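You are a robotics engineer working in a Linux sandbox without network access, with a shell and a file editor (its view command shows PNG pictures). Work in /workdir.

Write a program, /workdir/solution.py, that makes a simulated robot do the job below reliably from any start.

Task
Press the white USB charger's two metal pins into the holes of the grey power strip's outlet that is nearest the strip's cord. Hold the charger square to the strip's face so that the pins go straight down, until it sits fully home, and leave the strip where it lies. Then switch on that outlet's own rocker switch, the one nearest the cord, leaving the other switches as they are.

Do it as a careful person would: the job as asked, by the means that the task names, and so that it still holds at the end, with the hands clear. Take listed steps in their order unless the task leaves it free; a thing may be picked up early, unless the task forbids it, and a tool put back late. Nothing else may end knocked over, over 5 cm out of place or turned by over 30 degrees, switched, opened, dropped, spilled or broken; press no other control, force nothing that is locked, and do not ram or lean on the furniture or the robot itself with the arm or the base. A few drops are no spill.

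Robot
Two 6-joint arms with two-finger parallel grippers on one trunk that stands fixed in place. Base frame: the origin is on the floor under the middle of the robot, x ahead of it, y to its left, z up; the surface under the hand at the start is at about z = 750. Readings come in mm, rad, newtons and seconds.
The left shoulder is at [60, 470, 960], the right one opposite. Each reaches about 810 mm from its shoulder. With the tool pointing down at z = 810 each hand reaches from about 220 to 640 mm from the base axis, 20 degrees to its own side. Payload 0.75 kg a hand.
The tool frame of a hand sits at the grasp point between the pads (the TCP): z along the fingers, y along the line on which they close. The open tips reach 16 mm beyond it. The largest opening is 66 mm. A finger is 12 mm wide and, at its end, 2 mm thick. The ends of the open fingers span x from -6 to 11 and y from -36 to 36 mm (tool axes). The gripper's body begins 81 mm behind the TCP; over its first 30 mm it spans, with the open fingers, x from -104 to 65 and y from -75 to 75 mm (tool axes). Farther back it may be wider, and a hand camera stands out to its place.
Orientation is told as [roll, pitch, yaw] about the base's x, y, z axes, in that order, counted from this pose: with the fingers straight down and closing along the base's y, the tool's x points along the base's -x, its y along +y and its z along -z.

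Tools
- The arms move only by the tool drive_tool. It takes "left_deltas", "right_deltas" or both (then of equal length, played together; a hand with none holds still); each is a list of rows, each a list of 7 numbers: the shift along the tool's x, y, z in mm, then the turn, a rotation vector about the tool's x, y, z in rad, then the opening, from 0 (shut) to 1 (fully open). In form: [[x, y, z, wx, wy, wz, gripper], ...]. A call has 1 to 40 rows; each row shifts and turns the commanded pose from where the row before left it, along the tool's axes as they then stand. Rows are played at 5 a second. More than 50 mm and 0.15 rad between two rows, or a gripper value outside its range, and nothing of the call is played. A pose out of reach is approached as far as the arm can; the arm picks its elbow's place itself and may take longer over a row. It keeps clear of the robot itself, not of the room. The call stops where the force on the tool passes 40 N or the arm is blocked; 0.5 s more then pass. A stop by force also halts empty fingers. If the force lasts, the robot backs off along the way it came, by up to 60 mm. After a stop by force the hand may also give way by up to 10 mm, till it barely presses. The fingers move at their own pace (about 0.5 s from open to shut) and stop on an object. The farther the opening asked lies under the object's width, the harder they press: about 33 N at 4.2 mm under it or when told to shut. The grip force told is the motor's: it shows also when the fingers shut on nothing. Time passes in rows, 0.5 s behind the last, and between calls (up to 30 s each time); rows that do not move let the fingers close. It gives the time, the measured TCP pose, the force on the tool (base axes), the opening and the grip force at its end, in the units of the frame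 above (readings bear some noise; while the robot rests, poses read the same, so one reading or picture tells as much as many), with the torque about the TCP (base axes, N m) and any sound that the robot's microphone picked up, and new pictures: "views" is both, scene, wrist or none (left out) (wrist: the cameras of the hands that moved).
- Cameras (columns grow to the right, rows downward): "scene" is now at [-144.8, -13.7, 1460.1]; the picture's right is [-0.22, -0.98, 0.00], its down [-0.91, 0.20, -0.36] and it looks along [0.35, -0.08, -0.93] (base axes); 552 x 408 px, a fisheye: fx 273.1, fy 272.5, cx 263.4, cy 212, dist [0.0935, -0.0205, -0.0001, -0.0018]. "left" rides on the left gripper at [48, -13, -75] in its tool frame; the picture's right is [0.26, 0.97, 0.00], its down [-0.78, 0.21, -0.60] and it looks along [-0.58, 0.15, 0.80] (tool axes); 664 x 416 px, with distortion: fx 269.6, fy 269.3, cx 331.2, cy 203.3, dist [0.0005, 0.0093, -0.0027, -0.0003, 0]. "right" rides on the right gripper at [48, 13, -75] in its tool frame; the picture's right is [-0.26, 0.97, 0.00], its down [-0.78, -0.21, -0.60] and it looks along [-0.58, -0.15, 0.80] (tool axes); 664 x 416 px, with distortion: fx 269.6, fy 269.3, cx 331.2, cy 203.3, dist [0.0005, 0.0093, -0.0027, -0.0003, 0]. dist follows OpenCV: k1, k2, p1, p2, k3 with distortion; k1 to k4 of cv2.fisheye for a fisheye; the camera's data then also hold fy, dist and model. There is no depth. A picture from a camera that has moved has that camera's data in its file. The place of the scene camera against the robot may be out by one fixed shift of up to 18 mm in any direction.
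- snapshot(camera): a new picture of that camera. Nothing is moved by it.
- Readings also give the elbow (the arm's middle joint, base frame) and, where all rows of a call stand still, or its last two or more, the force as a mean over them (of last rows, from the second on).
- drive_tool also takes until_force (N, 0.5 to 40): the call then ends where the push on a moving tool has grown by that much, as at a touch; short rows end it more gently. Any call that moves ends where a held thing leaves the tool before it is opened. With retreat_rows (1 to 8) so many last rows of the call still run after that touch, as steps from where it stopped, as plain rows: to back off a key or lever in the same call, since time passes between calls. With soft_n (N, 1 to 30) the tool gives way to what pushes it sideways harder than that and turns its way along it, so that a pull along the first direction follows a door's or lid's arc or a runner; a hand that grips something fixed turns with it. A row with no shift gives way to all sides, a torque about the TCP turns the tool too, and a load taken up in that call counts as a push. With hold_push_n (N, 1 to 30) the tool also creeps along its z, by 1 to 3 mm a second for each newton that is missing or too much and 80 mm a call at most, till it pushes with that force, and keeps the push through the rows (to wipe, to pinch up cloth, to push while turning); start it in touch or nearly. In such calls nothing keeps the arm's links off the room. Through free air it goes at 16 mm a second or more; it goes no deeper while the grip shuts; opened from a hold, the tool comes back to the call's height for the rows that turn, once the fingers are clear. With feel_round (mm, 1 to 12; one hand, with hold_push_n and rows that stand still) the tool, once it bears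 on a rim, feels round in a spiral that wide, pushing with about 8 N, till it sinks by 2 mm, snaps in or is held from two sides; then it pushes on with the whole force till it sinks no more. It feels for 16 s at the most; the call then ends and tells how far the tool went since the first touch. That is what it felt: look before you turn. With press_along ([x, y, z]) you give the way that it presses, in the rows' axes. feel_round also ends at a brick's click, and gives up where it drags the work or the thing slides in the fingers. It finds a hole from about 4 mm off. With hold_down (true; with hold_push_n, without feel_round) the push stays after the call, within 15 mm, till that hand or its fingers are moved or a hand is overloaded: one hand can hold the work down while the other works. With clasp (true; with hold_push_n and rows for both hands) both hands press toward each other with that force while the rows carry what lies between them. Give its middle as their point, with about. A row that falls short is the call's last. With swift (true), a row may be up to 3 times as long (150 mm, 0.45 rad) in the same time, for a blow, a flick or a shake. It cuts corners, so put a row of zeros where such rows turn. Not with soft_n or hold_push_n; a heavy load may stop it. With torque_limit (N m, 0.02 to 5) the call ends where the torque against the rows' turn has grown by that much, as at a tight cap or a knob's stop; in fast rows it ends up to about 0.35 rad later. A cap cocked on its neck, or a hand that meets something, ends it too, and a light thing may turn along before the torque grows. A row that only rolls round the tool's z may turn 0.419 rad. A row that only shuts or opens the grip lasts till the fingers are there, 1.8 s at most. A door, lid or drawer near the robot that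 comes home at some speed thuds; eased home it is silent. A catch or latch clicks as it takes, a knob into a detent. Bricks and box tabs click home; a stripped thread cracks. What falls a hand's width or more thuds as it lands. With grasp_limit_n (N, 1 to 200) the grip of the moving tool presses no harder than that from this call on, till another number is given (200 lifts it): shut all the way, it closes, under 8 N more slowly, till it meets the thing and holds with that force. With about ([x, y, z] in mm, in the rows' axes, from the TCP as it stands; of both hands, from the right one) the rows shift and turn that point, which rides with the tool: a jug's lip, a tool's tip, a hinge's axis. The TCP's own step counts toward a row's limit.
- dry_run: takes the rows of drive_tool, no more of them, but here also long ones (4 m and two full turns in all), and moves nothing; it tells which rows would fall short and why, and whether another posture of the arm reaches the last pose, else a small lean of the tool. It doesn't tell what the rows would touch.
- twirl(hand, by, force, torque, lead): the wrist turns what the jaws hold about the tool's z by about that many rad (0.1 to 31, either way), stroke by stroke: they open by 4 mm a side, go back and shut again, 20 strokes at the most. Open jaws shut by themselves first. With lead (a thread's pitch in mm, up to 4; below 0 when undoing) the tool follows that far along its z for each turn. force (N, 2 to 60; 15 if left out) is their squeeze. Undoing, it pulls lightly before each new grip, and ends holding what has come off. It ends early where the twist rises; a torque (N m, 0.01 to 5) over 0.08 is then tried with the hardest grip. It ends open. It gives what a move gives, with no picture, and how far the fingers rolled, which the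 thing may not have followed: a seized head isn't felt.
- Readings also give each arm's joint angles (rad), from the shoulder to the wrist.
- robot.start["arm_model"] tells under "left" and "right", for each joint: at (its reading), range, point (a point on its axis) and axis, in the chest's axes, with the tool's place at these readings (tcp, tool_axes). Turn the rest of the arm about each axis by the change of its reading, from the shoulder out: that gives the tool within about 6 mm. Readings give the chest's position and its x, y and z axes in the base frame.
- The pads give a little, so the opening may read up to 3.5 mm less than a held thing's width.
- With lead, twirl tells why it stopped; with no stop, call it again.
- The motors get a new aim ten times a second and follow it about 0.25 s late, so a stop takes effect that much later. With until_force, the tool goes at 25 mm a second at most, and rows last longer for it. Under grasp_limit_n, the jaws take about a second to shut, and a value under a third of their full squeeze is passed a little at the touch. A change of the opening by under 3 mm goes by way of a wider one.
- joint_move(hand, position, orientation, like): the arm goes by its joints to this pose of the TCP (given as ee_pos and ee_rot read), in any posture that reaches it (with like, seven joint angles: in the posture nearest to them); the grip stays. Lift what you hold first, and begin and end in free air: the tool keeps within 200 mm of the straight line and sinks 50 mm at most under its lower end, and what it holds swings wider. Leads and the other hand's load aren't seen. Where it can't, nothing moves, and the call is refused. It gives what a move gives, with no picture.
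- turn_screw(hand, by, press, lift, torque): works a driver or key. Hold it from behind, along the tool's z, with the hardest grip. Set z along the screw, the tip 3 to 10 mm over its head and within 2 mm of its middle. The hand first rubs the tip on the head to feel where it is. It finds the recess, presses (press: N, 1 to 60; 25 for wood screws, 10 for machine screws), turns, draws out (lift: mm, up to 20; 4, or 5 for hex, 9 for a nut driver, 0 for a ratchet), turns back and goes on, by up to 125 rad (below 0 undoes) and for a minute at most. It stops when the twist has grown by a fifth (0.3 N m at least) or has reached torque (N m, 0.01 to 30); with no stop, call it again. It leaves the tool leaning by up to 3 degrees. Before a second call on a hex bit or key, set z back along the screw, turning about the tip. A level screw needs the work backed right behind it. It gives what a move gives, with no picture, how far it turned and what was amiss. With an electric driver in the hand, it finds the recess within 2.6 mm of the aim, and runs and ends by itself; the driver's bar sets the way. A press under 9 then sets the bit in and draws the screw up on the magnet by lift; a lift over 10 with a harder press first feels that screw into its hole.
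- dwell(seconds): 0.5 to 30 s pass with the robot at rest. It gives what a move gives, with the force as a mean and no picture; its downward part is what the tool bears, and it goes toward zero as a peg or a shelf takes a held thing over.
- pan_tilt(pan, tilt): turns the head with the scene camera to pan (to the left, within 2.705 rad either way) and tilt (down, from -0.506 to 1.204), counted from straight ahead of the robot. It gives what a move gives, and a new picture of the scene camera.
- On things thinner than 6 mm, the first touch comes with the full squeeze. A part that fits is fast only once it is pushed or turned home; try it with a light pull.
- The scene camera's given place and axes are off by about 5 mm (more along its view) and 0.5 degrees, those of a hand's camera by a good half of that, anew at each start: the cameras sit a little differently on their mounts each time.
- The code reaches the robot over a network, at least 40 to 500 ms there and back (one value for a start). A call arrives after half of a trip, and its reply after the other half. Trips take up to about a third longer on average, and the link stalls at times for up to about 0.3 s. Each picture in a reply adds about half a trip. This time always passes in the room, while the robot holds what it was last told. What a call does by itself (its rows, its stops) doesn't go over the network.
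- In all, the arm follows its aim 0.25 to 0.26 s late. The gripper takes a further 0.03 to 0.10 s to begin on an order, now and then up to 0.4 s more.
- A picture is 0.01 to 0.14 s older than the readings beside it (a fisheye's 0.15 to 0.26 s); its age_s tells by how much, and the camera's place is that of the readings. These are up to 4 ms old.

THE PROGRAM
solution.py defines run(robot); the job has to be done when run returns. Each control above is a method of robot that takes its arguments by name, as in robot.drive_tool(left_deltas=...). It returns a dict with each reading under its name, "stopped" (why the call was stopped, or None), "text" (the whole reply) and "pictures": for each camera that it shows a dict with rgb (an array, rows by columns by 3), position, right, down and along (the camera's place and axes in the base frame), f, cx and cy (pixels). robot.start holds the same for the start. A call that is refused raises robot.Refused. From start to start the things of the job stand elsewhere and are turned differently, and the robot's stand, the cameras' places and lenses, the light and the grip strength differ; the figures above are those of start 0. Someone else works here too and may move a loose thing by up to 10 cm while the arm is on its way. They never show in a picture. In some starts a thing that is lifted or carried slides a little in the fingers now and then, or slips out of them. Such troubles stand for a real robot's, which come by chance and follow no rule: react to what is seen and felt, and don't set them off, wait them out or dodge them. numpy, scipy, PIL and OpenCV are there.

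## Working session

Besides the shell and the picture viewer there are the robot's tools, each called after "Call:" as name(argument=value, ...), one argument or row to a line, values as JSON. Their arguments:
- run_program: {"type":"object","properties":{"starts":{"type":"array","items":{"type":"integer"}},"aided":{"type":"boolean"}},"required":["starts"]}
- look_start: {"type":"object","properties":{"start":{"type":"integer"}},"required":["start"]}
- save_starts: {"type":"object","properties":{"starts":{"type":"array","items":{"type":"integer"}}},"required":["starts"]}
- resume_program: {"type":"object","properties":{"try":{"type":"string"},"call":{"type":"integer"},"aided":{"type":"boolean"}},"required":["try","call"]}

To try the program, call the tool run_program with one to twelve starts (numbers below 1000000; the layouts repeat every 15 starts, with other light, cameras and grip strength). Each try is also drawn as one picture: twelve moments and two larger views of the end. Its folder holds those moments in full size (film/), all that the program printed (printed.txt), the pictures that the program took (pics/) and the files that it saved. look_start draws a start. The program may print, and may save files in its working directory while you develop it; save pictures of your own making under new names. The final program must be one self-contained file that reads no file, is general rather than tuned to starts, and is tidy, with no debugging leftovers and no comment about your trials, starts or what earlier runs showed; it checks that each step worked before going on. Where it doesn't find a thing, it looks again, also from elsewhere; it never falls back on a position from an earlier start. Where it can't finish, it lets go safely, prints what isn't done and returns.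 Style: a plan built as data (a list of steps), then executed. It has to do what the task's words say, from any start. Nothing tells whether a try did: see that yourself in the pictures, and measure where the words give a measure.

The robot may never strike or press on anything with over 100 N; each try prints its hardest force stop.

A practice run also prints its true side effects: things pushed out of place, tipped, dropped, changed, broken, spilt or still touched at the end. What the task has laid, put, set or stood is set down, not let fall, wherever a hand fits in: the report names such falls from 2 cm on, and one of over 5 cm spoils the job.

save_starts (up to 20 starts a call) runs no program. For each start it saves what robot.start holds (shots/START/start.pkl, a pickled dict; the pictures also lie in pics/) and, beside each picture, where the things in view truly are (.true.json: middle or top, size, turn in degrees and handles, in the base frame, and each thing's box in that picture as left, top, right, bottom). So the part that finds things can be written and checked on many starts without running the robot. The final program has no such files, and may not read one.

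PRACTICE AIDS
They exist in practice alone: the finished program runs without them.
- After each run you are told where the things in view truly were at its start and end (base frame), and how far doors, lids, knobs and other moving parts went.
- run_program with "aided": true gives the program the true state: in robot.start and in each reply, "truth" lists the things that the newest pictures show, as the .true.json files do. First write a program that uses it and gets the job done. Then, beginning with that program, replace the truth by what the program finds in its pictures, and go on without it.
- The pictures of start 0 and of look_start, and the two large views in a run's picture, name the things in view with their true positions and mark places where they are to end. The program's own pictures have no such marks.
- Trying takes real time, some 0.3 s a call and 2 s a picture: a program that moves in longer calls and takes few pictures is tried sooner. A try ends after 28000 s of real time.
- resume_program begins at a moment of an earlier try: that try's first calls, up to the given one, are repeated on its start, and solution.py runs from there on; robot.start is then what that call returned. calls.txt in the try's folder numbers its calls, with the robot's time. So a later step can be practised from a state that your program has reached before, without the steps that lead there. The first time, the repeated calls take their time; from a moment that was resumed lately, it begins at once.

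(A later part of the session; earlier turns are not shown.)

```bash
cd /workdir; python3 -c "
import json,pickle,glob
for s in range(15):
    T={}
    for c in ['scene','left','right']:
        for t in json.load(open(f'shots/{s}/pics/000_{c}.true.json'))['things']:
            T.setdefault(t['name'],t)
    st=pickle.load(open(f'shots/{s}/start.pkl','rb'))
    print('---',s, st['left_ee_pos'],st['right_ee_pos'],st['head pan, tilt'],st['pictures']['scene']['position'], [ (c,p['rgb'].shape,p['f']) for c,p in st['pictures'].items()])
    for n,t in T.items():
        print('  ',n,{k:v for k,v in t.items() if k not in('name','box','moves','shut_open','pivot')})
"
python3 -c "
from PIL import Image
ims=[Image.open(f'shots/{s}/pics/000_scene.png') for s in range(15)]
for k in range(2):
    W=Image.new('RGB',(552*3,408*3))
    for i,im in enumerate(ims[k*9:k*9+9]): W.paste(im,((i%3)*552,(i//3)*408))
    W.save(f'pics/scenes{k}.png')
"
```

```text
--- 0 [276.4, 87.7, 1053.3] [320.0, -151.9, 1046.9] [-0.218, 1.201] [-144.8  -13.7 1460.1] [('scene', (408, 552, 3), 273.1), ('right', (416, 664, 3), 269.6), ('left', (416, 664, 3), 269.6)]
   USB charger {'centre': [539.0, -43.0, 769.0], 'size': [38.0, 32.0, 53.0], 'yaw': -163.0, 'tilt': 90, 'foot_top_z': [750.0, 788.0]}
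   power strip {'centre': [368.0, 40.0, 766.0], 'size': [64.0, 312.0, 33.0], 'yaw': 135.0, 'tilt': 0, 'foot_top_z': [750.0, 783.0]}
   fifth outlet switch {'centre': [325.0, -29.0, 784.0], 'axis': [-0.71, 0.7, 0.0], 'now': -11.0}
   sealer outlet switch {'centre': [356.0, 2.0, 784.0], 'axis': [-0.71, 0.7, 0.0], 'now': 11.0}
   third outlet switch {'centre': [386.0, 32.0, 784.0], 'axis': [-0.71, 0.7, 0.0], 'now': -11.0}
   second outlet switch {'centre': [416.0, 63.0, 784.0], 'axis': [-0.71, 0.7, 0.0], 'now': 11.0}
   first outlet switch {'centre': [446.0, 94.0, 784.0], 'axis': [-0.71, 0.7, 0.0], 'now': 11.0}
   sticky label {'centre': [469.0, -263.0, 752.0], 'size': [45.0, 17.0, 3.0], 'yaw': -59.0, 'tilt': 0, 'foot_top_z': [750.0, 754.0]}
   backing paper {'centre': [469.0, -263.0, 750.0], 'size': [47.0, 19.0, 0.0], 'yaw': -59.0, 'tilt': 0, 'foot_top_z': [750.0, 750.0]}
   blue marker pen {'centre': [597.0, -238.0, 822.0], 'size': [11.0, 10.0, 130.0], 'yaw': -57.0, 'tilt': 164, 'foot_top_z': [758.0, 887.0]}
   mesh pen holder {'centre': [570.0, -266.0, 796.0], 'size': [80.0, 80.0, 92.0], 'yaw': -86.0, 'tilt': 0, 'foot_top_z': [750.0, 842.0]}
--- 1 [350.6, 44.7, 966.6] [405.8, -361.8, 1091.2] [-0.618, 1.133] [-149.9  -40.5 1464.7] [('scene', (408, 552, 3), 273.1), ('right', (416, 664, 3), 269.6), ('left', (416, 664, 3), 269.6)]
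   USB charger {'centre': [362.0, -120.0, 769.0], 'size': [38.0, 32.0, 53.0], 'yaw': 85.0, 'tilt': 90, 'foot_top_z': [750.0, 788.0]}
   power strip {'centre': [416.0, -54.0, 766.0], 'size': [64.0, 312.0, 33.0], 'yaw': 88.0, 'tilt': 0, 'foot_top_z': [750.0, 783.0]}
   fifth outlet switch {'centre': [337.0, -69.0, 784.0], 'axis': [0.03, 1.0, 0.0], 'now': -11.0}
   sealer outlet switch {'centre': [380.0, -71.0, 784.0], 'axis': [0.03, 1.0, 0.0], 'now': 11.0}
   third outlet switch {'centre': [423.0, -72.0, 784.0], 'axis': [0.03, 1.0, 0.0], 'now': -11.0}
   second outlet switch {'centre': [466.0, -74.0, 784.0], 'axis': [0.03, 1.0, 0.0], 'now': 11.0}
   first outlet switch {'centre': [509.0, -75.0, 784.0], 'axis': [0.03, 1.0, 0.0], 'now': 11.0}
   blue marker pen {'centre': [547.0, -238.0, 822.0], 'size': [11.0, 10.0, 130.0], 'yaw': -57.0, 'tilt': 164, 'foot_top_z': [758.0, 887.0]}
   mesh pen holder {'centre': [520.0, -266.0, 796.0], 'size': [80.0, 80.0, 92.0], 'yaw': -86.0, 'tilt': 0, 'foot_top_z': [750.0, 842.0]}
   pillow biscuit {'centre': [390.0, -484.0, 767.0], 'size': [16.0, 13.0, 10.0], 'yaw': 23.0, 'tilt': 0, 'foot_top_z': [762.0, 772.0]}
   sticky label {'centre': [419.0, -263.0, 752.0], 'size': [45.0, 17.0, 3.0], 'yaw': -59.0, 'tilt': 0, 'foot_top_z': [750.0, 754.0]}
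   backing paper {'centre': [419.0, -263.0, 750.0], 'size': [47.0, 19.0, 0.0], 'yaw': -59.0, 'tilt': 0, 'foot_top_z': [750.0, 750.0]}
   chocolate tart {'centre': [403.0, -482.0, 756.0], 'size': [37.0, 36.0, 12.0], 'yaw': -72.0, 'tilt': 0, 'foot_top_z': [750.0, 762.0]}
--- 2 [315.3, 161.8, 1072.3] [276.4, -87.4, 1054.6] [-0.342, 1.166] [-143.9  -22.5 1462.3] [('scene', (408, 552, 3), 273.1), ('right', (416, 664, 3), 269.6), ('left', (416, 664, 3), 269.6)]
   USB charger {'centre': [377.0, -33.0, 769.0], 'size': [38.0, 32.0, 53.0], 'yaw': 38.0, 'tilt': 90, 'foot_top_z': [750.0, 788.0]}
   power strip {'centre': [460.0, 79.0, 766.0], 'size': [64.0, 312.0, 33.0], 'yaw': 69.0, 'tilt': 0, 'foot_top_z': [750.0, 783.0]}
   fifth outlet switch {'centre': [380.0, 91.0, 784.0], 'axis': [0.36, 0.93, 0.0], 'now': -11.0}
   sealer outlet switch {'centre': [420.0, 75.0, 784.0], 'axis': [0.36, 0.93, 0.0], 'now': 11.0}
   sticky label {'centre': [419.0, -213.0, 752.0], 'size': [45.0, 17.0, 3.0], 'yaw': -59.0, 'tilt': 0, 'foot_top_z': [750.0, 754.0]}
   backing paper {'centre': [419.0, -213.0, 750.0], 'size': [47.0, 19.0, 0.0], 'yaw': -59.0, 'tilt': 0, 'foot_top_z': [750.0, 750.0]}
   blue marker pen {'centre': [547.0, -188.0, 822.0], 'size': [11.0, 10.0, 130.0], 'yaw': -57.0, 'tilt': 164, 'foot_top_z': [758.0, 887.0]}
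   first outlet switch {'centre': [541.0, 29.0, 784.0], 'axis': [0.36, 0.93, 0.0], 'now': 11.0}
   mesh pen holder {'centre': [520.0, -216.0, 796.0], 'size': [80.0, 80.0, 92.0], 'yaw': -86.0, 'tilt': 0, 'foot_top_z': [750.0, 842.0]}
   blue marker cap {'centre': [547.0, -204.0, 768.0], 'size': [10.0, 10.0, 27.0], 'yaw': -57.0, 'tilt': 164, 'foot_top_z': [753.0, 783.0]}
   mix label {'centre': [535.0, 320.0, 750.0], 'size': [45.0, 17.0, 0.0], 'yaw': -78.0, 'tilt': 0, 'foot_top_z': [750.0, 751.0]}
--- 3 [374.0, 264.2, 1053.9] [358.8, -672.4, 955.2] [0.494, 1.201] [-150.8   30.2 1460.1] [('scene', (408, 552, 3), 273.1), ('right', (416, 664, 3), 269.6), ('left', (416, 664, 3), 269.6)]
   USB charger {'centre': [510.0, -94.0, 769.0], 'size': [38.0, 32.0, 53.0], 'yaw': -143.0, 'tilt': 90, 'foot_top_z': [750.0, 788.0]}
   power strip {'centre': [445.0, 134.0, 766.0], 'size': [64.0, 312.0, 33.0], 'yaw': 70.0, 'tilt': 0, 'foot_top_z': [750.0, 783.0]}
   fifth outlet switch {'centre': [364.0, 145.0, 784.0], 'axis': [0.35, 0.94, 0.0], 'now': -11.0}
   sealer arm {'centre': [622.0, -703.0, 920.0], 'handles': [[621.0, -729.0, 1000.0]], 'axis': [1.0, -0.03, 0.0], 'now': -0.0}
   pillow biscuit {'centre': [444.0, -506.0, 755.0], 'size': [16.0, 13.0, 10.0], 'yaw': -102.0, 'tilt': 0, 'foot_top_z': [750.0, 760.0]}
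   chocolate tart {'centre': [460.0, -482.0, 766.0], 'size': [37.0, 36.0, 12.0], 'yaw': -33.0, 'tilt': 0, 'foot_top_z': [760.0, 772.0]}
   sealer outlet switch {'centre': [405.0, 130.0, 784.0], 'axis': [0.35, 0.94, 0.0], 'now': 11.0}
   third outlet switch {'centre': [445.0, 115.0, 784.0], 'axis': [0.35, 0.94, 0.0], 'now': -11.0}
--- 4 [296.4, 194.2, 1089.4] [335.8, -113.2, 1038.3] [0.03, 1.194] [-142.7    1.9 1460.5] [('scene', (408, 552, 3), 273.1), ('right', (416, 664, 3), 269.6), ('left', (416, 664, 3), 269.6)]
   USB charger {'centre': [500.0, -36.0, 769.0], 'size': [38.0, 32.0, 53.0], 'yaw': 6.0, 'tilt': 90, 'foot_top_z': [750.0, 788.0]}
   power strip {'centre': [428.0, 98.0, 766.0], 'size': [64.0, 312.0, 33.0], 'yaw': 73.0, 'tilt': 0, 'foot_top_z': [750.0, 783.0]}
   fifth outlet switch {'centre': [347.0, 104.0, 784.0], 'axis': [0.29, 0.96, 0.0], 'now': -11.0}
   blue marker pen {'centre': [497.0, -138.0, 822.0], 'size': [11.0, 10.0, 130.0], 'yaw': -57.0, 'tilt': 164, 'foot_top_z': [758.0, 887.0]}
   mesh pen holder {'centre': [470.0, -166.0, 796.0], 'size': [80.0, 80.0, 92.0], 'yaw': -86.0, 'tilt': 0, 'foot_top_z': [750.0, 842.0]}
   sticky label {'centre': [369.0, -163.0, 752.0], 'size': [45.0, 17.0, 3.0], 'yaw': -59.0, 'tilt': 0, 'foot_top_z': [750.0, 754.0]}
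   backing paper {'centre': [369.0, -163.0, 750.0], 'size': [47.0, 19.0, 0.0], 'yaw': -59.0, 'tilt': 0, 'foot_top_z': [750.0, 750.0]}
   blue marker cap {'centre': [497.0, -154.0, 768.0], 'size': [10.0, 10.0, 27.0], 'yaw': -57.0, 'tilt': 164, 'foot_top_z': [753.0, 783.0]}
   sealer outlet switch {'centre': [388.0, 91.0, 784.0], 'axis': [0.29, 0.96, 0.0], 'now': 11.0}
   third outlet switch {'centre': [429.0, 79.0, 784.0], 'axis': [0.29, 0.96, 0.0], 'now': -11.0}
   pillow biscuit {'centre': [340.0, -384.0, 767.0], 'size': [16.0, 13.0, 10.0], 'yaw': 23.0, 'tilt': 0, 'foot_top_z': [762.0, 772.0]}
   chocolate tart {'centre': [354.0, -382.0, 756.0], 'size': [37.0, 36.0, 12.0], 'yaw': -72.0, 'tilt': 0, 'foot_top_z': [750.0, 762.0]}
--- 5 [271.4, 103.3, 1075.4] [328.5, -129.7, 1008.1] [0.511, 0.777] [-122.4   47.5 1494.6] [('scene', (408, 552, 3), 273.1), ('right', (416, 664, 3), 269.6), ('left', (416, 664, 3), 269.6)]
   USB charger {'centre': [404.0, -115.0, 769.0], 'size': [38.0, 32.0, 53.0], 'yaw': -27.0, 'tilt': 90, 'foot_top_z': [750.0, 788.0]}
   power strip {'centre': [440.0, 91.0, 766.0], 'size': [64.0, 312.0, 33.0], 'yaw': 108.0, 'tilt': 0, 'foot_top_z': [750.0, 783.0]}
   fifth outlet switch {'centre': [370.0, 49.0, 784.0], 'axis': [-0.31, 0.95, 0.0], 'now': -11.0}
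   sealer outlet switch {'centre': [411.0, 63.0, 784.0], 'axis': [-0.31, 0.95, 0.0], 'now': 11.0}
   sticky label {'centre': [469.0, -213.0, 752.0], 'size': [45.0, 17.0, 3.0], 'yaw': -59.0, 'tilt': 0, 'foot_top_z': [750.0, 754.0]}
   backing paper {'centre': [469.0, -213.0, 750.0], 'size': [47.0, 19.0, 0.0], 'yaw': -59.0, 'tilt': 0, 'foot_top_z': [750.0, 750.0]}
   third outlet switch {'centre': [452.0, 76.0, 784.0], 'axis': [-0.31, 0.95, 0.0], 'now': -11.0}
   blue marker pen {'centre': [597.0, -188.0, 822.0], 'size': [11.0, 10.0, 130.0], 'yaw': -57.0, 'tilt': 164, 'foot_top_z': [758.0, 887.0]}
   mesh pen holder {'centre': [570.0, -216.0, 796.0], 'size': [80.0, 80.0, 92.0], 'yaw': -86.0, 'tilt': 0, 'foot_top_z': [750.0, 842.0]}
   second outlet switch {'centre': [493.0, 90.0, 784.0], 'axis': [-0.31, 0.95, 0.0], 'now': 11.0}
   blue marker cap {'centre': [597.0, -204.0, 768.0], 'size': [10.0, 10.0, 27.0], 'yaw': -57.0, 'tilt': 164, 'foot_top_z': [753.0, 783.0]}
   first outlet switch {'centre': [534.0, 103.0, 784.0], 'axis': [-0.31, 0.95, 0.0], 'now': 11.0}
   pillow biscuit {'centre': [409.0, -429.0, 755.0], 'size': [16.0, 13.0, 10.0], 'yaw': -69.0, 'tilt': 0, 'foot_top_z': [750.0, 760.0]}
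   chocolate tart {'centre': [454.0, -432.0, 756.0], 'size': [37.0, 36.0, 12.0], 'yaw': -72.0, 'tilt': 0, 'foot_top_z': [750.0, 762.0]}
--- 6 [321.6, 347.1, 995.5] [287.1, 38.4, 966.6] [0.651, 0.922] [-137.6   53.  1481.2] [('scene', (408, 552, 3), 273.1), ('right', (416, 664, 3), 269.6), ('left', (416, 664, 3), 269.6)]
   USB charger {'centre': [328.0, -20.0, 769.0], 'size': [38.0, 32.0, 53.0], 'yaw': -119.0, 'tilt': 90, 'foot_top_z': [750.0, 788.0]}
   power strip {'centre': [352.0, 202.0, 766.0], 'size': [64.0, 312.0, 33.0], 'yaw': 37.0, 'tilt': 0, 'foot_top_z': [750.0, 783.0]}
   fifth outlet switch {'centre': [290.0, 255.0, 784.0], 'axis': [0.8, 0.6, 0.0], 'now': -11.0}
   first outlet switch {'centre': [393.0, 116.0, 784.0], 'axis': [0.8, 0.6, 0.0], 'now': 11.0}
   second outlet switch {'centre': [367.0, 151.0, 784.0], 'axis': [0.8, 0.6, 0.0], 'now': 11.0}
   third outlet switch {'centre': [342.0, 186.0, 784.0], 'axis': [0.8, 0.6, 0.0], 'now': -11.0}
   sealer outlet switch {'centre': [316.0, 220.0, 784.0], 'axis': [0.8, 0.6, 0.0], 'now': 11.0}
   sticky label {'centre': [419.0, -163.0, 752.0], 'size': [45.0, 17.0, 3.0], 'yaw': -59.0, 'tilt': 0, 'foot_top_z': [750.0, 754.0]}
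   mix label {'centre': [535.0, 370.0, 750.0], 'size': [45.0, 17.0, 0.0], 'yaw': -78.0, 'tilt': 0, 'foot_top_z': [750.0, 751.0]}
   backing paper {'centre': [535.0, 370.0, 750.0], 'size': [47.0, 19.0, 0.0], 'yaw': -78.0, 'tilt': 0, 'foot_top_z': [750.0, 750.0]}
   blue marker pen {'centre': [547.0, -138.0, 822.0], 'size': [11.0, 10.0, 130.0], 'yaw': -57.0, 'tilt': 164, 'foot_top_z': [758.0, 887.0]}
   mesh pen holder {'centre': [520.0, -166.0, 796.0], 'size': [80.0, 80.0, 92.0], 'yaw': -86.0, 'tilt': 0, 'foot_top_z': [750.0, 842.0]}
   tart label {'centre': [585.0, 385.0, 750.0], 'size': [45.0, 17.0, 0.0], 'yaw': -98.0, 'tilt': 0, 'foot_top_z': [750.0, 751.0]}
   blue marker cap {'centre': [547.0, -154.0, 768.0], 'size': [10.0, 10.0, 27.0], 'yaw': -57.0, 'tilt': 164, 'foot_top_z': [753.0, 783.0]}
   tongs {'centre': [550.0, 576.0, 765.0], 'size': [269.0, 45.0, 30.0], 'yaw': -84.0, 'tilt': 0, 'foot_top_z': [750.0, 780.0], 'handles': [[532.0, 606.0, 765.0]]}
--- 7 [322.1, 146.9, 1031.0] [345.4, -76.9, 1015.4] [0.016, 0.899] [-1.1800e+02  1.4000e+00  1.4833e+03] [('scene', (408, 552, 3), 273.1), ('right', (416, 664, 3), 269.6), ('left', (416, 664, 3), 269.6)]
   USB charger {'centre': [368.0, -25.0, 769.0], 'size': [38.0, 32.0, 53.0], 'yaw': 137.0, 'tilt': 90, 'foot_top_z': [750.0, 788.0]}
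   power strip {'centre': [382.0, 106.0, 766.0], 'size': [64.0, 312.0, 33.0], 'yaw': 115.0, 'tilt': 0, 'foot_top_z': [750.0, 783.0]}
   fifth outlet switch {'centre': [318.0, 56.0, 784.0], 'axis': [-0.43, 0.9, 0.0], 'now': -11.0}
   sealer outlet switch {'centre': [357.0, 74.0, 784.0], 'axis': [-0.43, 0.9, 0.0], 'now': 11.0}
   blue marker pen {'centre': [497.0, -188.0, 822.0], 'size': [11.0, 10.0, 130.0], 'yaw': -57.0, 'tilt': 164, 'foot_top_z': [758.0, 887.0]}
   third outlet switch {'centre': [396.0, 93.0, 784.0], 'axis': [-0.43, 0.9, 0.0], 'now': -11.0}
   second outlet switch {'centre': [435.0, 111.0, 784.0], 'axis': [-0.43, 0.9, 0.0], 'now': 11.0}
   first outlet switch {'centre': [474.0, 130.0, 784.0], 'axis': [-0.43, 0.9, 0.0], 'now': 11.0}
   mesh pen holder {'centre': [470.0, -216.0, 796.0], 'size': [80.0, 80.0, 92.0], 'yaw': -86.0, 'tilt': 0, 'foot_top_z': [750.0, 842.0]}
   sticky label {'centre': [369.0, -213.0, 752.0], 'size': [45.0, 17.0, 3.0], 'yaw': -59.0, 'tilt': 0, 'foot_top_z': [750.0, 754.0]}
   backing paper {'centre': [369.0, -213.0, 750.0], 'size': [47.0, 19.0, 0.0], 'yaw': -59.0, 'tilt': 0, 'foot_top_z': [750.0, 750.0]}
   blue marker cap {'centre': [497.0, -204.0, 768.0], 'size': [10.0, 10.0, 27.0], 'yaw': -57.0, 'tilt': 164, 'foot_top_z': [753.0, 783.0]}
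   mix label {'centre': [485.0, 320.0, 750.0], 'size': [45.0, 17.0, 0.0], 'yaw': -78.0, 'tilt': 0, 'foot_top_z': [750.0, 751.0]}
   tart label {'centre': [535.0, 335.0, 750.0], 'size': [45.0, 17.0, 0.0], 'yaw': -98.0, 'tilt': 0, 'foot_top_z': [750.0, 751.0]}
--- 8 [387.3, 157.4, 968.3] [278.6, -81.2, 1089.3] [0.38, 1.178] [-145.9   24.5 1461.5] [('scene', (408, 552, 3), 273.1), ('right', (416, 664, 3), 269.6), ('left', (416, 664, 3), 269.6)]
   USB charger {'centre': [346.0, -149.0, 769.0], 'size': [38.0, 32.0, 53.0], 'yaw': -169.0, 'tilt': 90, 'foot_top_z': [750.0, 788.0]}
   power strip {'centre': [389.0, 135.0, 766.0], 'size': [64.0, 312.0, 33.0], 'yaw': 119.0, 'tilt': 0, 'foot_top_z': [750.0, 783.0]}
   fifth outlet switch {'centre': [328.0, 81.0, 784.0], 'axis': [-0.48, 0.88, 0.0], 'now': -11.0}
   third outlet switch {'centre': [403.0, 122.0, 784.0], 'axis': [-0.48, 0.88, 0.0], 'now': -11.0}
   second outlet switch {'centre': [441.0, 143.0, 784.0], 'axis': [-0.48, 0.88, 0.0], 'now': 11.0}
   sealer outlet switch {'centre': [366.0, 102.0, 784.0], 'axis': [-0.48, 0.88, 0.0], 'now': 11.0}
   first outlet switch {'centre': [479.0, 163.0, 784.0], 'axis': [-0.48, 0.88, 0.0], 'now': 11.0}
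   mix label {'centre': [535.0, 270.0, 750.0], 'size': [45.0, 17.0, 0.0], 'yaw': -78.0, 'tilt': 0, 'foot_top_z': [750.0, 751.0]}
   backing paper {'centre': [535.0, 270.0, 750.0], 'size': [47.0, 19.0, 0.0], 'yaw': -78.0, 'tilt': 0, 'foot_top_z': [750.0, 750.0]}
   tart label {'centre': [585.0, 285.0, 750.0], 'size': [45.0, 17.0, 0.0], 'yaw': -98.0, 'tilt': 0, 'foot_top_z': [750.0, 751.0]}
   kitchen scale tare button {'centre': [693.0, 289.0, 769.0], 'handles': [[693.0, 289.0, 771.0]], 'axis': [0.0, 0.0, -1.0], 'now': -0.0}
   blue marker pen {'centre': [547.0, -238.0, 822.0], 'size': [11.0, 10.0, 130.0], 'yaw': -57.0, 'tilt': 164, 'foot_top_z': [758.0, 887.0]}
   sticky label {'centre': [419.0, -263.0, 752.0], 'size': [45.0, 17.0, 3.0], 'yaw': -59.0, 'tilt': 0, 'foot_top_z': [750.0, 754.0]}
   tongs {'centre': [550.0, 475.0, 765.0], 'size': [269.0, 45.0, 30.0], 'yaw': -84.0, 'tilt': 0, 'foot_top_z': [750.0, 780.0], 'handles': [[532.0, 506.0, 765.0]]}
--- 9 [399.1, 123.6, 968.0] [309.5, -736.1, 1066.8] [-0.468, 1.004] [-134.8  -36.4 1474.3] [('scene', (408, 552, 3), 273.1), ('right', (416, 664, 3), 269.6), ('left', (416, 664, 3), 269.6)]
   USB charger {'centre': [606.0, -91.0, 769.0], 'size': [38.0, 32.0, 53.0], 'yaw': 64.0, 'tilt': 90, 'foot_top_z': [750.0, 788.0]}
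   power strip {'centre': [426.0, 35.0, 766.0], 'size': [64.0, 312.0, 33.0], 'yaw': 106.0, 'tilt': 0, 'foot_top_z': [750.0, 783.0]}
   fifth outlet switch {'centre': [355.0, -5.0, 784.0], 'axis': [-0.28, 0.96, 0.0], 'now': -11.0}
   third outlet switch {'centre': [438.0, 20.0, 784.0], 'axis': [-0.28, 0.96, 0.0], 'now': -11.0}
   sealer outlet switch {'centre': [397.0, 8.0, 784.0], 'axis': [-0.28, 0.96, 0.0], 'now': 11.0}
   second outlet switch {'centre': [479.0, 32.0, 784.0], 'axis': [-0.28, 0.96, 0.0], 'now': 11.0}
   first outlet switch {'centre': [521.0, 44.0, 784.0], 'axis': [-0.28, 0.96, 0.0], 'now': 11.0}
   mix label {'centre': [585.0, 270.0, 750.0], 'size': [45.0, 17.0, 0.0], 'yaw': -78.0, 'tilt': 0, 'foot_top_z': [750.0, 751.0]}
   backing paper {'centre': [585.0, 270.0, 750.0], 'size': [47.0, 19.0, 0.0], 'yaw': -78.0, 'tilt': 0, 'foot_top_z': [750.0, 750.0]}
   sealer arm {'centre': [622.0, -753.0, 920.0], 'handles': [[621.0, -779.0, 1000.0]], 'axis': [1.0, -0.03, 0.0], 'now': -0.0}
   tart label {'centre': [635.0, 285.0, 750.0], 'size': [45.0, 17.0, 0.0], 'yaw': -98.0, 'tilt': 0, 'foot_top_z': [750.0, 751.0]}
   pillow biscuit {'centre': [443.0, -556.0, 755.0], 'size': [16.0, 13.0, 10.0], 'yaw': -102.0, 'tilt': 0, 'foot_top_z': [750.0, 760.0]}
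   chocolate tart {'centre': [460.0, -532.0, 766.0], 'size': [37.0, 36.0, 12.0], 'yaw': -33.0, 'tilt': 0, 'foot_top_z': [760.0, 772.0]}
--- 10 [328.1, 134.0, 1041.6] [327.1, -135.5, 1059.6] [0.342, 0.688] [-110.7   34.2 1503.6] [('scene', (408, 552, 3), 273.1), ('right', (416, 664, 3), 269.6), ('left', (416, 664, 3), 269.6)]
   USB charger {'centre': [478.0, -128.0, 769.0], 'size': [38.0, 32.0, 53.0], 'yaw': -62.0, 'tilt': 90, 'foot_top_z': [750.0, 788.0]}
   power strip {'centre': [369.0, 33.0, 766.0], 'size': [64.0, 312.0, 33.0], 'yaw': 102.0, 'tilt': 0, 'foot_top_z': [750.0, 783.0]}
   fifth outlet switch {'centre': [295.0, -1.0, 784.0], 'axis': [-0.21, 0.98, 0.0], 'now': -11.0}
   sealer outlet switch {'centre': [338.0, 8.0, 784.0], 'axis': [-0.21, 0.98, 0.0], 'now': 11.0}
   third outlet switch {'centre': [380.0, 17.0, 784.0], 'axis': [-0.21, 0.98, 0.0], 'now': -11.0}
   second outlet switch {'centre': [422.0, 26.0, 784.0], 'axis': [-0.21, 0.98, 0.0], 'now': 11.0}
   first outlet switch {'centre': [464.0, 35.0, 784.0], 'axis': [-0.21, 0.98, 0.0], 'now': 11.0}
   sticky label {'centre': [469.0, -213.0, 752.0], 'size': [45.0, 17.0, 3.0], 'yaw': -59.0, 'tilt': 0, 'foot_top_z': [750.0, 754.0]}
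   backing paper {'centre': [469.0, -213.0, 750.0], 'size': [47.0, 19.0, 0.0], 'yaw': -59.0, 'tilt': 0, 'foot_top_z': [750.0, 750.0]}
   blue marker pen {'centre': [597.0, -188.0, 822.0], 'size': [11.0, 10.0, 130.0], 'yaw': -57.0, 'tilt': 164, 'foot_top_z': [758.0, 887.0]}
   mesh pen holder {'centre': [570.0, -216.0, 796.0], 'size': [80.0, 80.0, 92.0], 'yaw': -86.0, 'tilt': 0, 'foot_top_z': [750.0, 842.0]}
   blue marker cap {'centre': [597.0, -204.0, 768.0], 'size': [10.0, 10.0, 27.0], 'yaw': -57.0, 'tilt': 164, 'foot_top_z': [753.0, 783.0]}
   pillow biscuit {'centre': [409.0, -429.0, 755.0], 'size': [16.0, 13.0, 10.0], 'yaw': -69.0, 'tilt': 0, 'foot_top_z': [750.0, 760.0]}
   mix label {'centre': [585.0, 320.0, 750.0], 'size': [45.0, 17.0, 0.0], 'yaw': -78.0, 'tilt': 0, 'foot_top_z': [750.0, 751.0]}
--- 11 [277.0, 86.5, 1062.1] [384.4, -253.0, 1004.0] [0.405, 0.583] [-108.8   42.1 1514.5] [('scene', (408, 552, 3), 273.1), ('right', (416, 664, 3), 269.6), ('left', (416, 664, 3), 269.6)]
   USB charger {'centre': [359.0, -134.0, 769.0], 'size': [38.0, 32.0, 53.0], 'yaw': 178.0, 'tilt': 90, 'foot_top_z': [750.0, 788.0]}
   power strip {'centre': [522.0, -51.0, 766.0], 'size': [64.0, 312.0, 33.0], 'yaw': 85.0, 'tilt': 0, 'foot_top_z': [750.0, 783.0]}
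   fifth outlet switch {'centre': [441.0, -61.0, 784.0], 'axis': [0.09, 1.0, 0.0], 'now': -11.0}
   sticky label {'centre': [469.0, -263.0, 752.0], 'size': [45.0, 17.0, 3.0], 'yaw': -59.0, 'tilt': 0, 'foot_top_z': [750.0, 754.0]}
   backing paper {'centre': [469.0, -263.0, 750.0], 'size': [47.0, 19.0, 0.0], 'yaw': -59.0, 'tilt': 0, 'foot_top_z': [750.0, 750.0]}
   blue marker pen {'centre': [597.0, -238.0, 822.0], 'size': [11.0, 10.0, 130.0], 'yaw': -57.0, 'tilt': 164, 'foot_top_z': [758.0, 887.0]}
   mesh pen holder {'centre': [570.0, -266.0, 796.0], 'size': [80.0, 80.0, 92.0], 'yaw': -86.0, 'tilt': 0, 'foot_top_z': [750.0, 842.0]}
   sealer outlet switch {'centre': [485.0, -66.0, 784.0], 'axis': [0.09, 1.0, 0.0], 'now': 11.0}
   blue marker cap {'centre': [597.0, -254.0, 768.0], 'size': [10.0, 10.0, 27.0], 'yaw': -57.0, 'tilt': 164, 'foot_top_z': [753.0, 783.0]}
   pillow biscuit {'centre': [440.0, -484.0, 767.0], 'size': [16.0, 13.0, 10.0], 'yaw': 23.0, 'tilt': 0, 'foot_top_z': [762.0, 772.0]}
   chocolate tart {'centre': [454.0, -482.0, 756.0], 'size': [37.0, 36.0, 12.0], 'yaw': -72.0, 'tilt': 0, 'foot_top_z': [750.0, 762.0]}
--- 12 [317.3, 157.5, 1075.6] [346.9, -689.9, 962.9] [0.667, 1.201] [-156.9   39.4 1460.1] [('scene', (408, 552, 3), 273.1), ('right', (416, 664, 3), 269.6), ('left', (416, 664, 3), 269.6)]
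   USB charger {'centre': [498.0, -59.0, 769.0], 'size': [38.0, 32.0, 53.0], 'yaw': 9.0, 'tilt': 90, 'foot_top_z': [750.0, 788.0]}
   power strip {'centre': [416.0, 96.0, 766.0], 'size': [64.0, 312.0, 33.0], 'yaw': 86.0, 'tilt': 0, 'foot_top_z': [750.0, 783.0]}
   fifth outlet switch {'centre': [335.0, 83.0, 784.0], 'axis': [0.07, 1.0, 0.0], 'now': -11.0}
   sealer arm {'centre': [572.0, -753.0, 920.0], 'handles': [[571.0, -779.0, 1000.0]], 'axis': [1.0, -0.03, 0.0], 'now': -0.0}
   pillow biscuit {'centre': [393.0, -556.0, 755.0], 'size': [16.0, 13.0, 10.0], 'yaw': -102.0, 'tilt': 0, 'foot_top_z': [750.0, 760.0]}
   chocolate tart {'centre': [410.0, -532.0, 766.0], 'size': [37.0, 36.0, 12.0], 'yaw': -33.0, 'tilt': 0, 'foot_top_z': [760.0, 772.0]}
--- 13 [350.0, 229.2, 1047.2] [287.7, -35.0, 1038.1] [-0.086, 0.691] [-105.4   -8.7 1503.2] [('scene', (408, 552, 3), 273.1), ('right', (416, 664, 3), 269.6), ('left', (416, 664, 3), 269.6)]
   USB charger {'centre': [345.0, 8.0, 769.0], 'size': [38.0, 32.0, 53.0], 'yaw': 112.0, 'tilt': 90, 'foot_top_z': [750.0, 788.0]}
   power strip {'centre': [498.0, 135.0, 766.0], 'size': [64.0, 312.0, 33.0], 'yaw': 62.0, 'tilt': 0, 'foot_top_z': [750.0, 783.0]}
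   fifth outlet switch {'centre': [419.0, 156.0, 784.0], 'axis': [0.46, 0.89, 0.0], 'now': -11.0}
   sealer outlet switch {'centre': [458.0, 135.0, 784.0], 'axis': [0.46, 0.89, 0.0], 'now': 11.0}
   second outlet switch {'centre': [534.0, 96.0, 784.0], 'axis': [0.46, 0.89, 0.0], 'now': 11.0}
   mix label {'centre': [535.0, 320.0, 750.0], 'size': [45.0, 17.0, 0.0], 'yaw': -78.0, 'tilt': 0, 'foot_top_z': [750.0, 751.0]}
   backing paper {'centre': [535.0, 320.0, 750.0], 'size': [47.0, 19.0, 0.0], 'yaw': -78.0, 'tilt': 0, 'foot_top_z': [750.0, 750.0]}
   blue marker pen {'centre': [547.0, -188.0, 822.0], 'size': [11.0, 10.0, 130.0], 'yaw': -57.0, 'tilt': 164, 'foot_top_z': [758.0, 887.0]}
   sticky label {'centre': [419.0, -213.0, 752.0], 'size': [45.0, 17.0, 3.0], 'yaw': -59.0, 'tilt': 0, 'foot_top_z': [750.0, 754.0]}
   first outlet switch {'centre': [572.0, 76.0, 784.0], 'axis': [0.46, 0.89, 0.0], 'now': 11.0}
   mesh pen holder {'centre': [520.0, -216.0, 796.0], 'size': [80.0, 80.0, 92.0], 'yaw': -86.0, 'tilt': 0, 'foot_top_z': [750.0, 842.0]}
   tart label {'centre': [585.0, 335.0, 750.0], 'size': [45.0, 17.0, 0.0], 'yaw': -98.0, 'tilt': 0, 'foot_top_z': [750.0, 751.0]}
   blue marker cap {'centre': [547.0, -204.0, 768.0], 'size': [10.0, 10.0, 27.0], 'yaw': -57.0, 'tilt': 164, 'foot_top_z': [753.0, 783.0]}
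   kitchen scale tare button {'centre': [693.0, 339.0, 769.0], 'handles': [[693.0, 339.0, 771.0]], 'axis': [0.0, 0.0, -1.0], 'now': -0.0}
--- 14 [316.7, 160.2, 1049.3] [344.6, -80.3, 1009.3] [0.506, 0.948] [-132.3   41.4 1479. ] [('scene', (408, 552, 3), 273.1), ('right', (416, 664, 3), 269.6), ('left', (416, 664, 3), 269.6)]
   USB charger {'centre': [536.0, -41.0, 769.0], 'size': [38.0, 32.0, 53.0], 'yaw': -38.0, 'tilt': 90, 'foot_top_z': [750.0, 788.0]}
   power strip {'centre': [315.0, 94.0, 766.0], 'size': [64.0, 312.0, 33.0], 'yaw': 142.0, 'tilt': 0, 'foot_top_z': [750.0, 783.0]}
   sealer outlet switch {'centre': [307.0, 55.0, 784.0], 'axis': [-0.79, 0.61, 0.0], 'now': 11.0}
   second outlet switch {'centre': [360.0, 123.0, 784.0], 'axis': [-0.79, 0.61, 0.0], 'now': 11.0}
   third outlet switch {'centre': [333.0, 88.0, 784.0], 'axis': [-0.79, 0.61, 0.0], 'now': -11.0}
   first outlet switch {'centre': [386.0, 157.0, 784.0], 'axis': [-0.79, 0.61, 0.0], 'now': 11.0}
   blue marker pen {'centre': [547.0, -188.0, 822.0], 'size': [11.0, 10.0, 130.0], 'yaw': -57.0, 'tilt': 164, 'foot_top_z': [758.0, 887.0]}
   sticky label {'centre': [419.0, -213.0, 752.0], 'size': [45.0, 17.0, 3.0], 'yaw': -59.0, 'tilt': 0, 'foot_top_z': [750.0, 754.0]}
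   backing paper {'centre': [419.0, -213.0, 750.0], 'size': [47.0, 19.0, 0.0], 'yaw': -59.0, 'tilt': 0, 'foot_top_z': [750.0, 750.0]}
   mesh pen holder {'centre': [520.0, -216.0, 796.0], 'size': [80.0, 80.0, 92.0], 'yaw': -86.0, 'tilt': 0, 'foot_top_z': [750.0, 842.0]}
   blue marker cap {'centre': [547.0, -204.0, 768.0], 'size': [10.0, 10.0, 27.0], 'yaw': -57.0, 'tilt': 164, 'foot_top_z': [753.0, 783.0]}
   mix label {'centre': [535.0, 320.0, 750.0], 'size': [45.0, 17.0, 0.0], 'yaw': -78.0, 'tilt': 0, 'foot_top_z': [750.0, 751.0]}
   pillow biscuit {'centre': [390.0, -434.0, 767.0], 'size': [16.0, 13.0, 10.0], 'yaw': 23.0, 'tilt': 0, 'foot_top_z': [762.0, 772.0]}
   chocolate tart {'centre': [404.0, -432.0, 756.0], 'size': [37.0, 36.0, 12.0], 'yaw': -72.0, 'tilt': 0, 'foot_top_z': [750.0, 762.0]}
```

View /workdir/pics/scenes0.png

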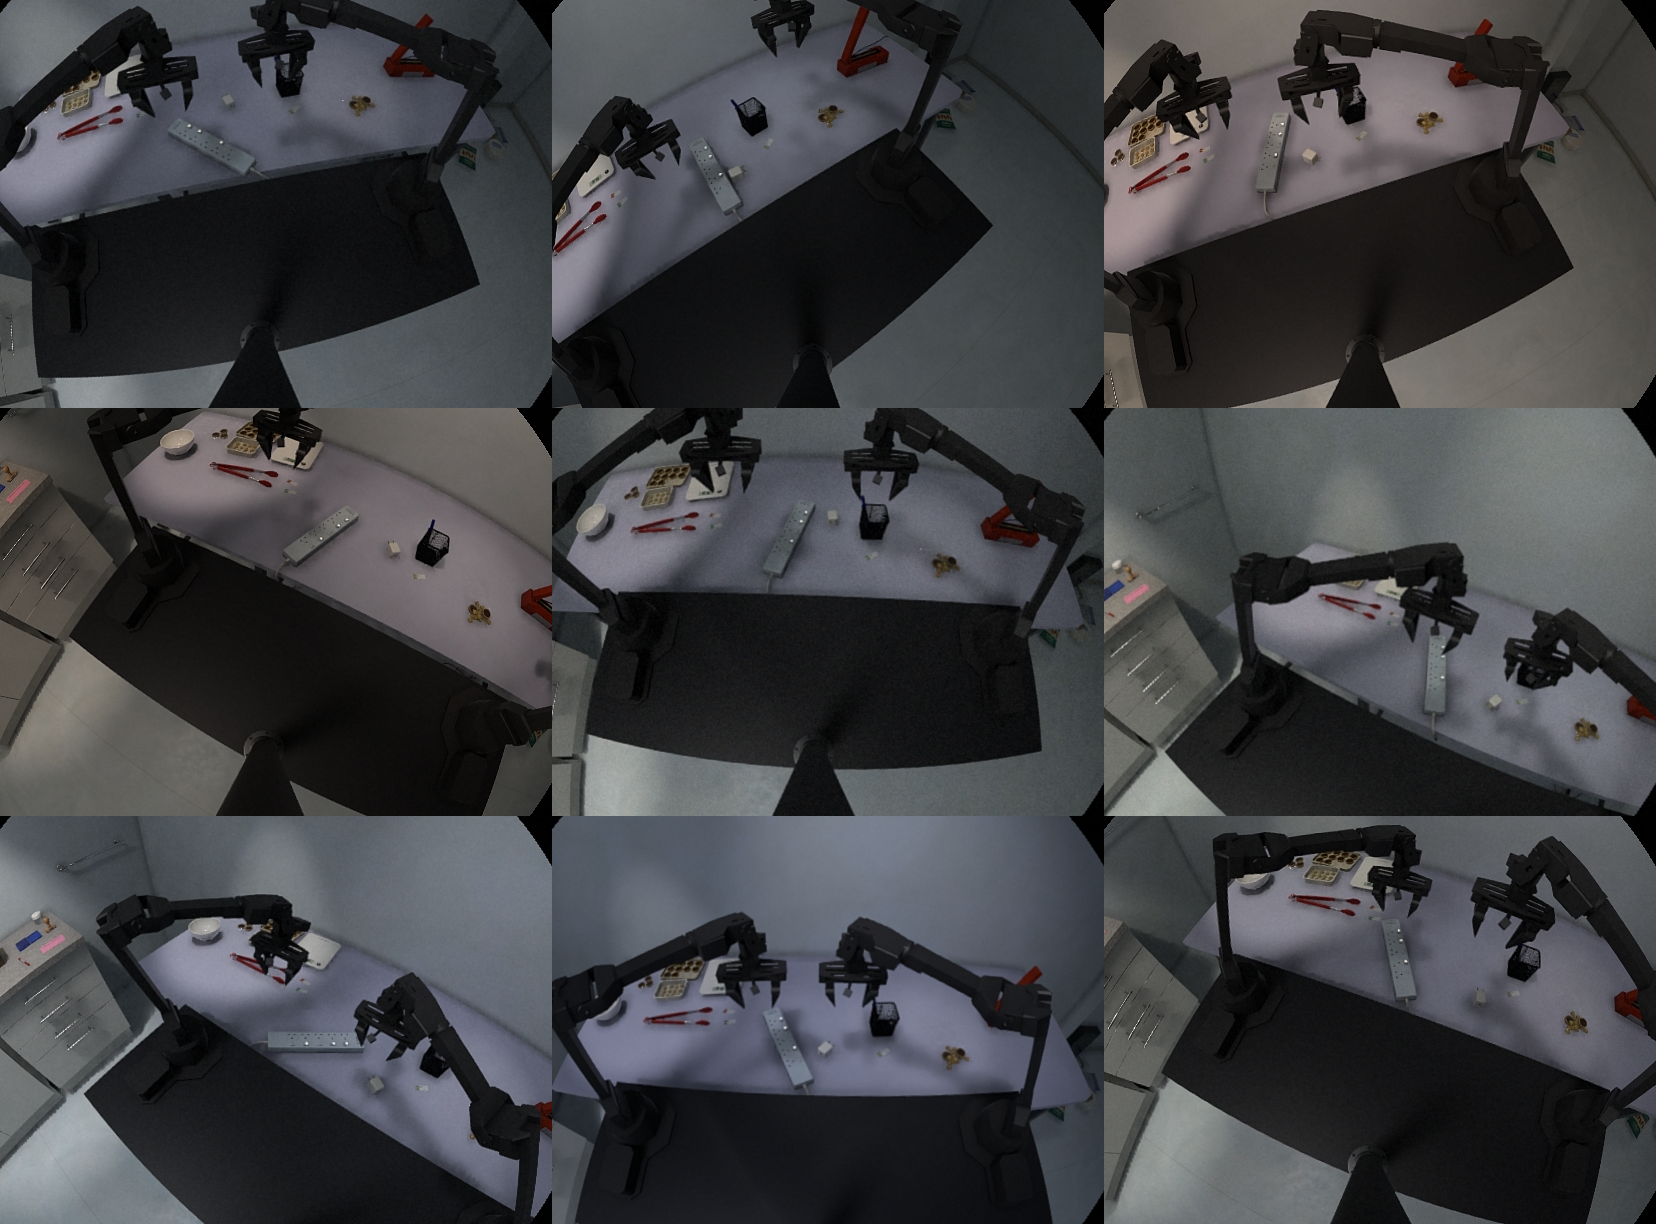

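View /workdir/pics/scenes1.png

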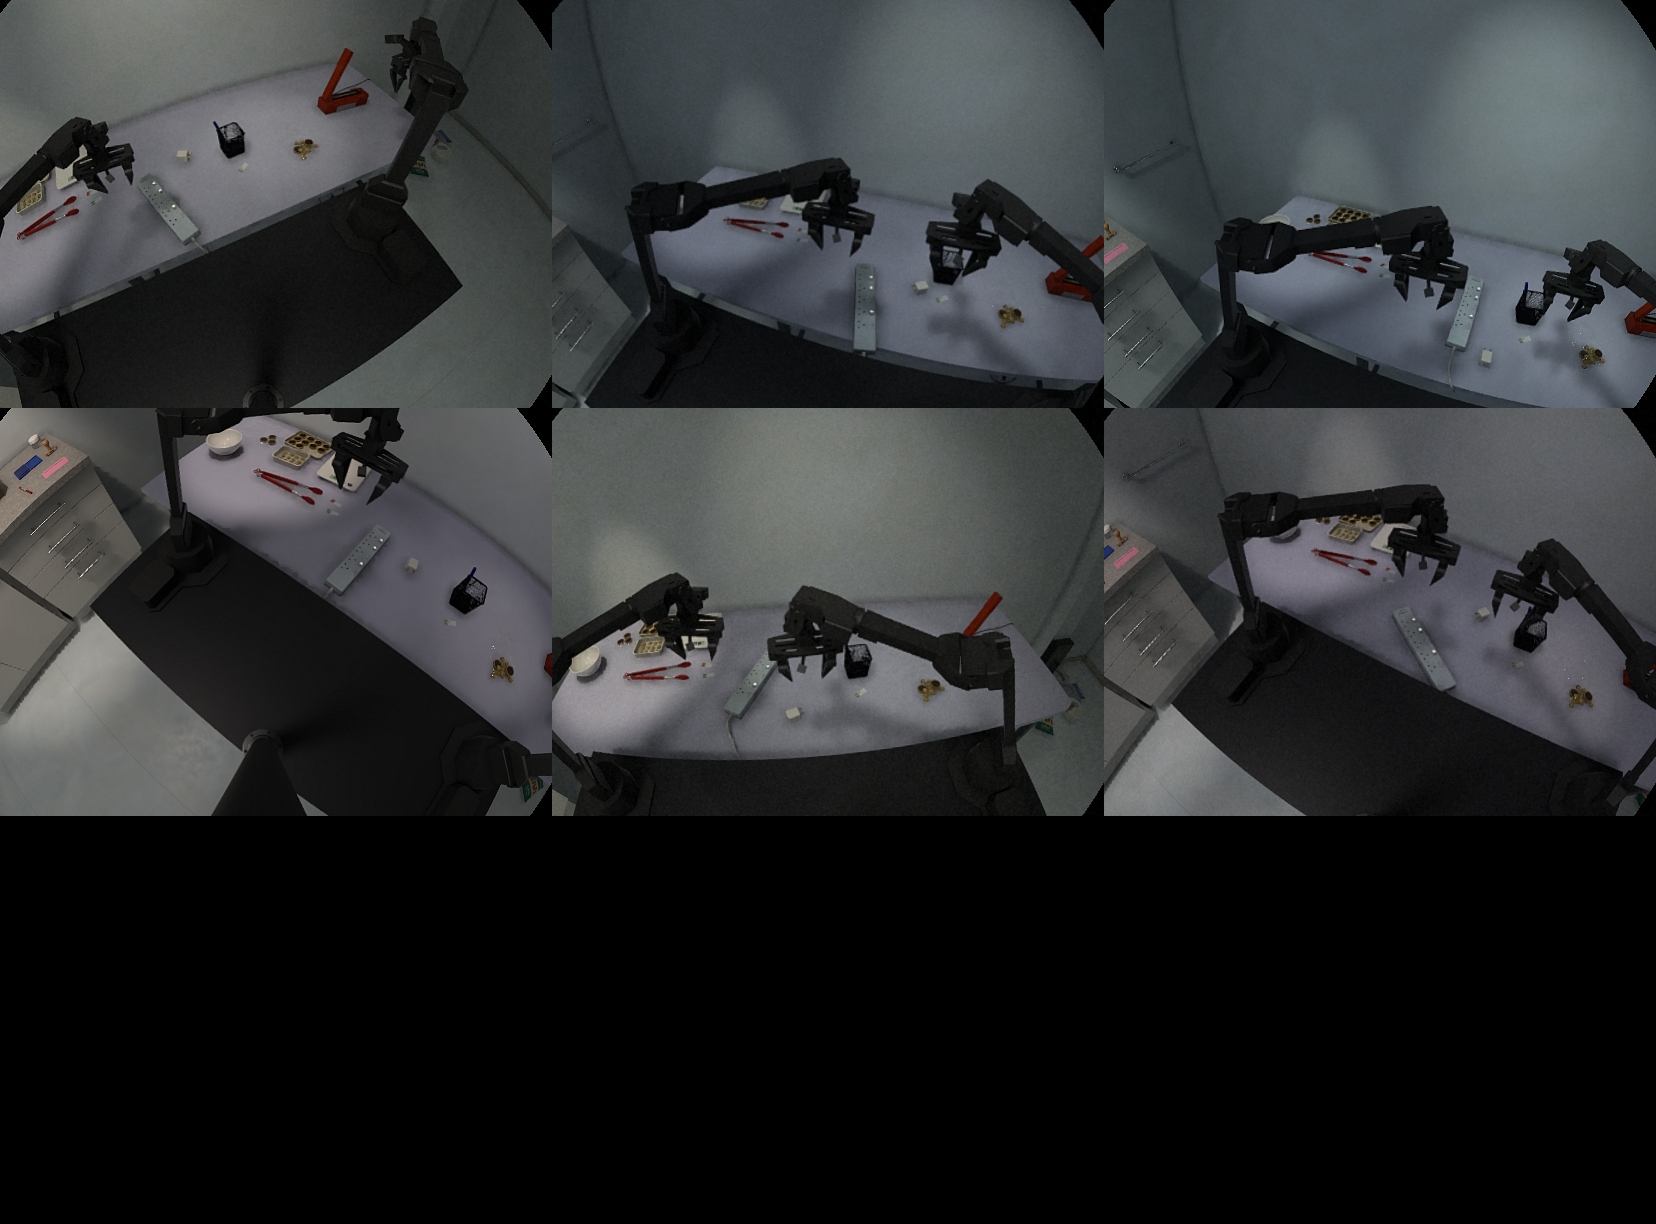

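```bash
cd /workdir; mkdir -p dev; cat > solution.py <<'EOF'
import numpy as np, pickle
from scipy.spatial.transform import Rotation as Rot
R0=np.diag([-1.,1,-1])
def Rof(rpy): return Rot.from_euler('xyz',rpy).as_matrix()@R0
def rv(v): return Rot.from_rotvec(v).as_matrix()
LOG=[]
class Arm:
    def __init__(s,robot,h):
        s.r=robot;s.h=h;s.last=robot.start
        s.p,s.R=s.meas();s.g=1.0
    def meas(s): return np.array(s.last[s.h+'_ee_pos']),Rof(s.last[s.h+'_ee_rot'])
    def go(s,p,R,g=None,step=35,views='none',still=2,**k):
        if g is not None: s.g=g
        p=np.array(p,float)
        w=Rot.from_matrix(s.R.T@R).as_rotvec()
        n=int(max(1,np.ceil(np.linalg.norm(p-s.p)/step),np.ceil(np.linalg.norm(w)/0.12)))
        rows=[];Rc=s.R
        for i in range(n):
            rows.append([*(Rc.T@(p-s.p)/n),*(w/n),s.g]);Rc=Rc@rv(w/n)
        rows+=[[0]*6+[s.g]]*still
        rows=[[float(x) for x in r] for r in rows]
        s.last=s.r.drive_tool(**{s.h+'_deltas':rows},views=views,**k)
        s.p,s.R=p,R
        pm,Rm=s.meas()
        print(s.h,'t',s.last['time'],'err',np.round(pm-p,1),np.round(np.degrees(Rot.from_matrix(Rm@R.T).as_rotvec()),2),'F',s.last[s.h+'_force'],s.last['stopped'],s.last[s.h+'_joint angles'])
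        LOG.append(s.last)
        return s.last
def Rt(yaw,tilt):
    return rv([0,0,np.radians(yaw)])@rv([0,np.radians(tilt),0])@R0
def run(robot):
    T={t['name']:t for t in robot.start['truth']}
    print(robot.start['truth'])
    c=np.array(T['USB charger']['centre']); sw=np.array(T['fifth outlet switch']['centre'])
    R=Arm(robot,'right');L=Arm(robot,'left')
    L.go([300,330,1030],Rt(0,0))
    for yaw,tilt,h in [(0,0,120),(0,0,50),(60,0,50),(110,0,50),(-60,0,50),(-110,0,50),(0,25,60)]:
        r=R.go(c+[0,0,h],Rt(yaw,tilt),views='wrist')
    print(r['text'])
    R.go(c+[0,0,120],Rt(0,0))
    for yaw,tilt,h in [(45,0,120),(45,0,50),(45,25,50),(135,0,40),(-45,0,40),(-45,25,40)]:
        r=R.go(sw+[-15,15,h],Rt(yaw,tilt),views='wrist')
    R.go(sw+[0,-100,200],Rt(0,0),views='both')
    pickle.dump(LOG,open('log.pkl','wb'))
EOF
```

```text
(no output)
```

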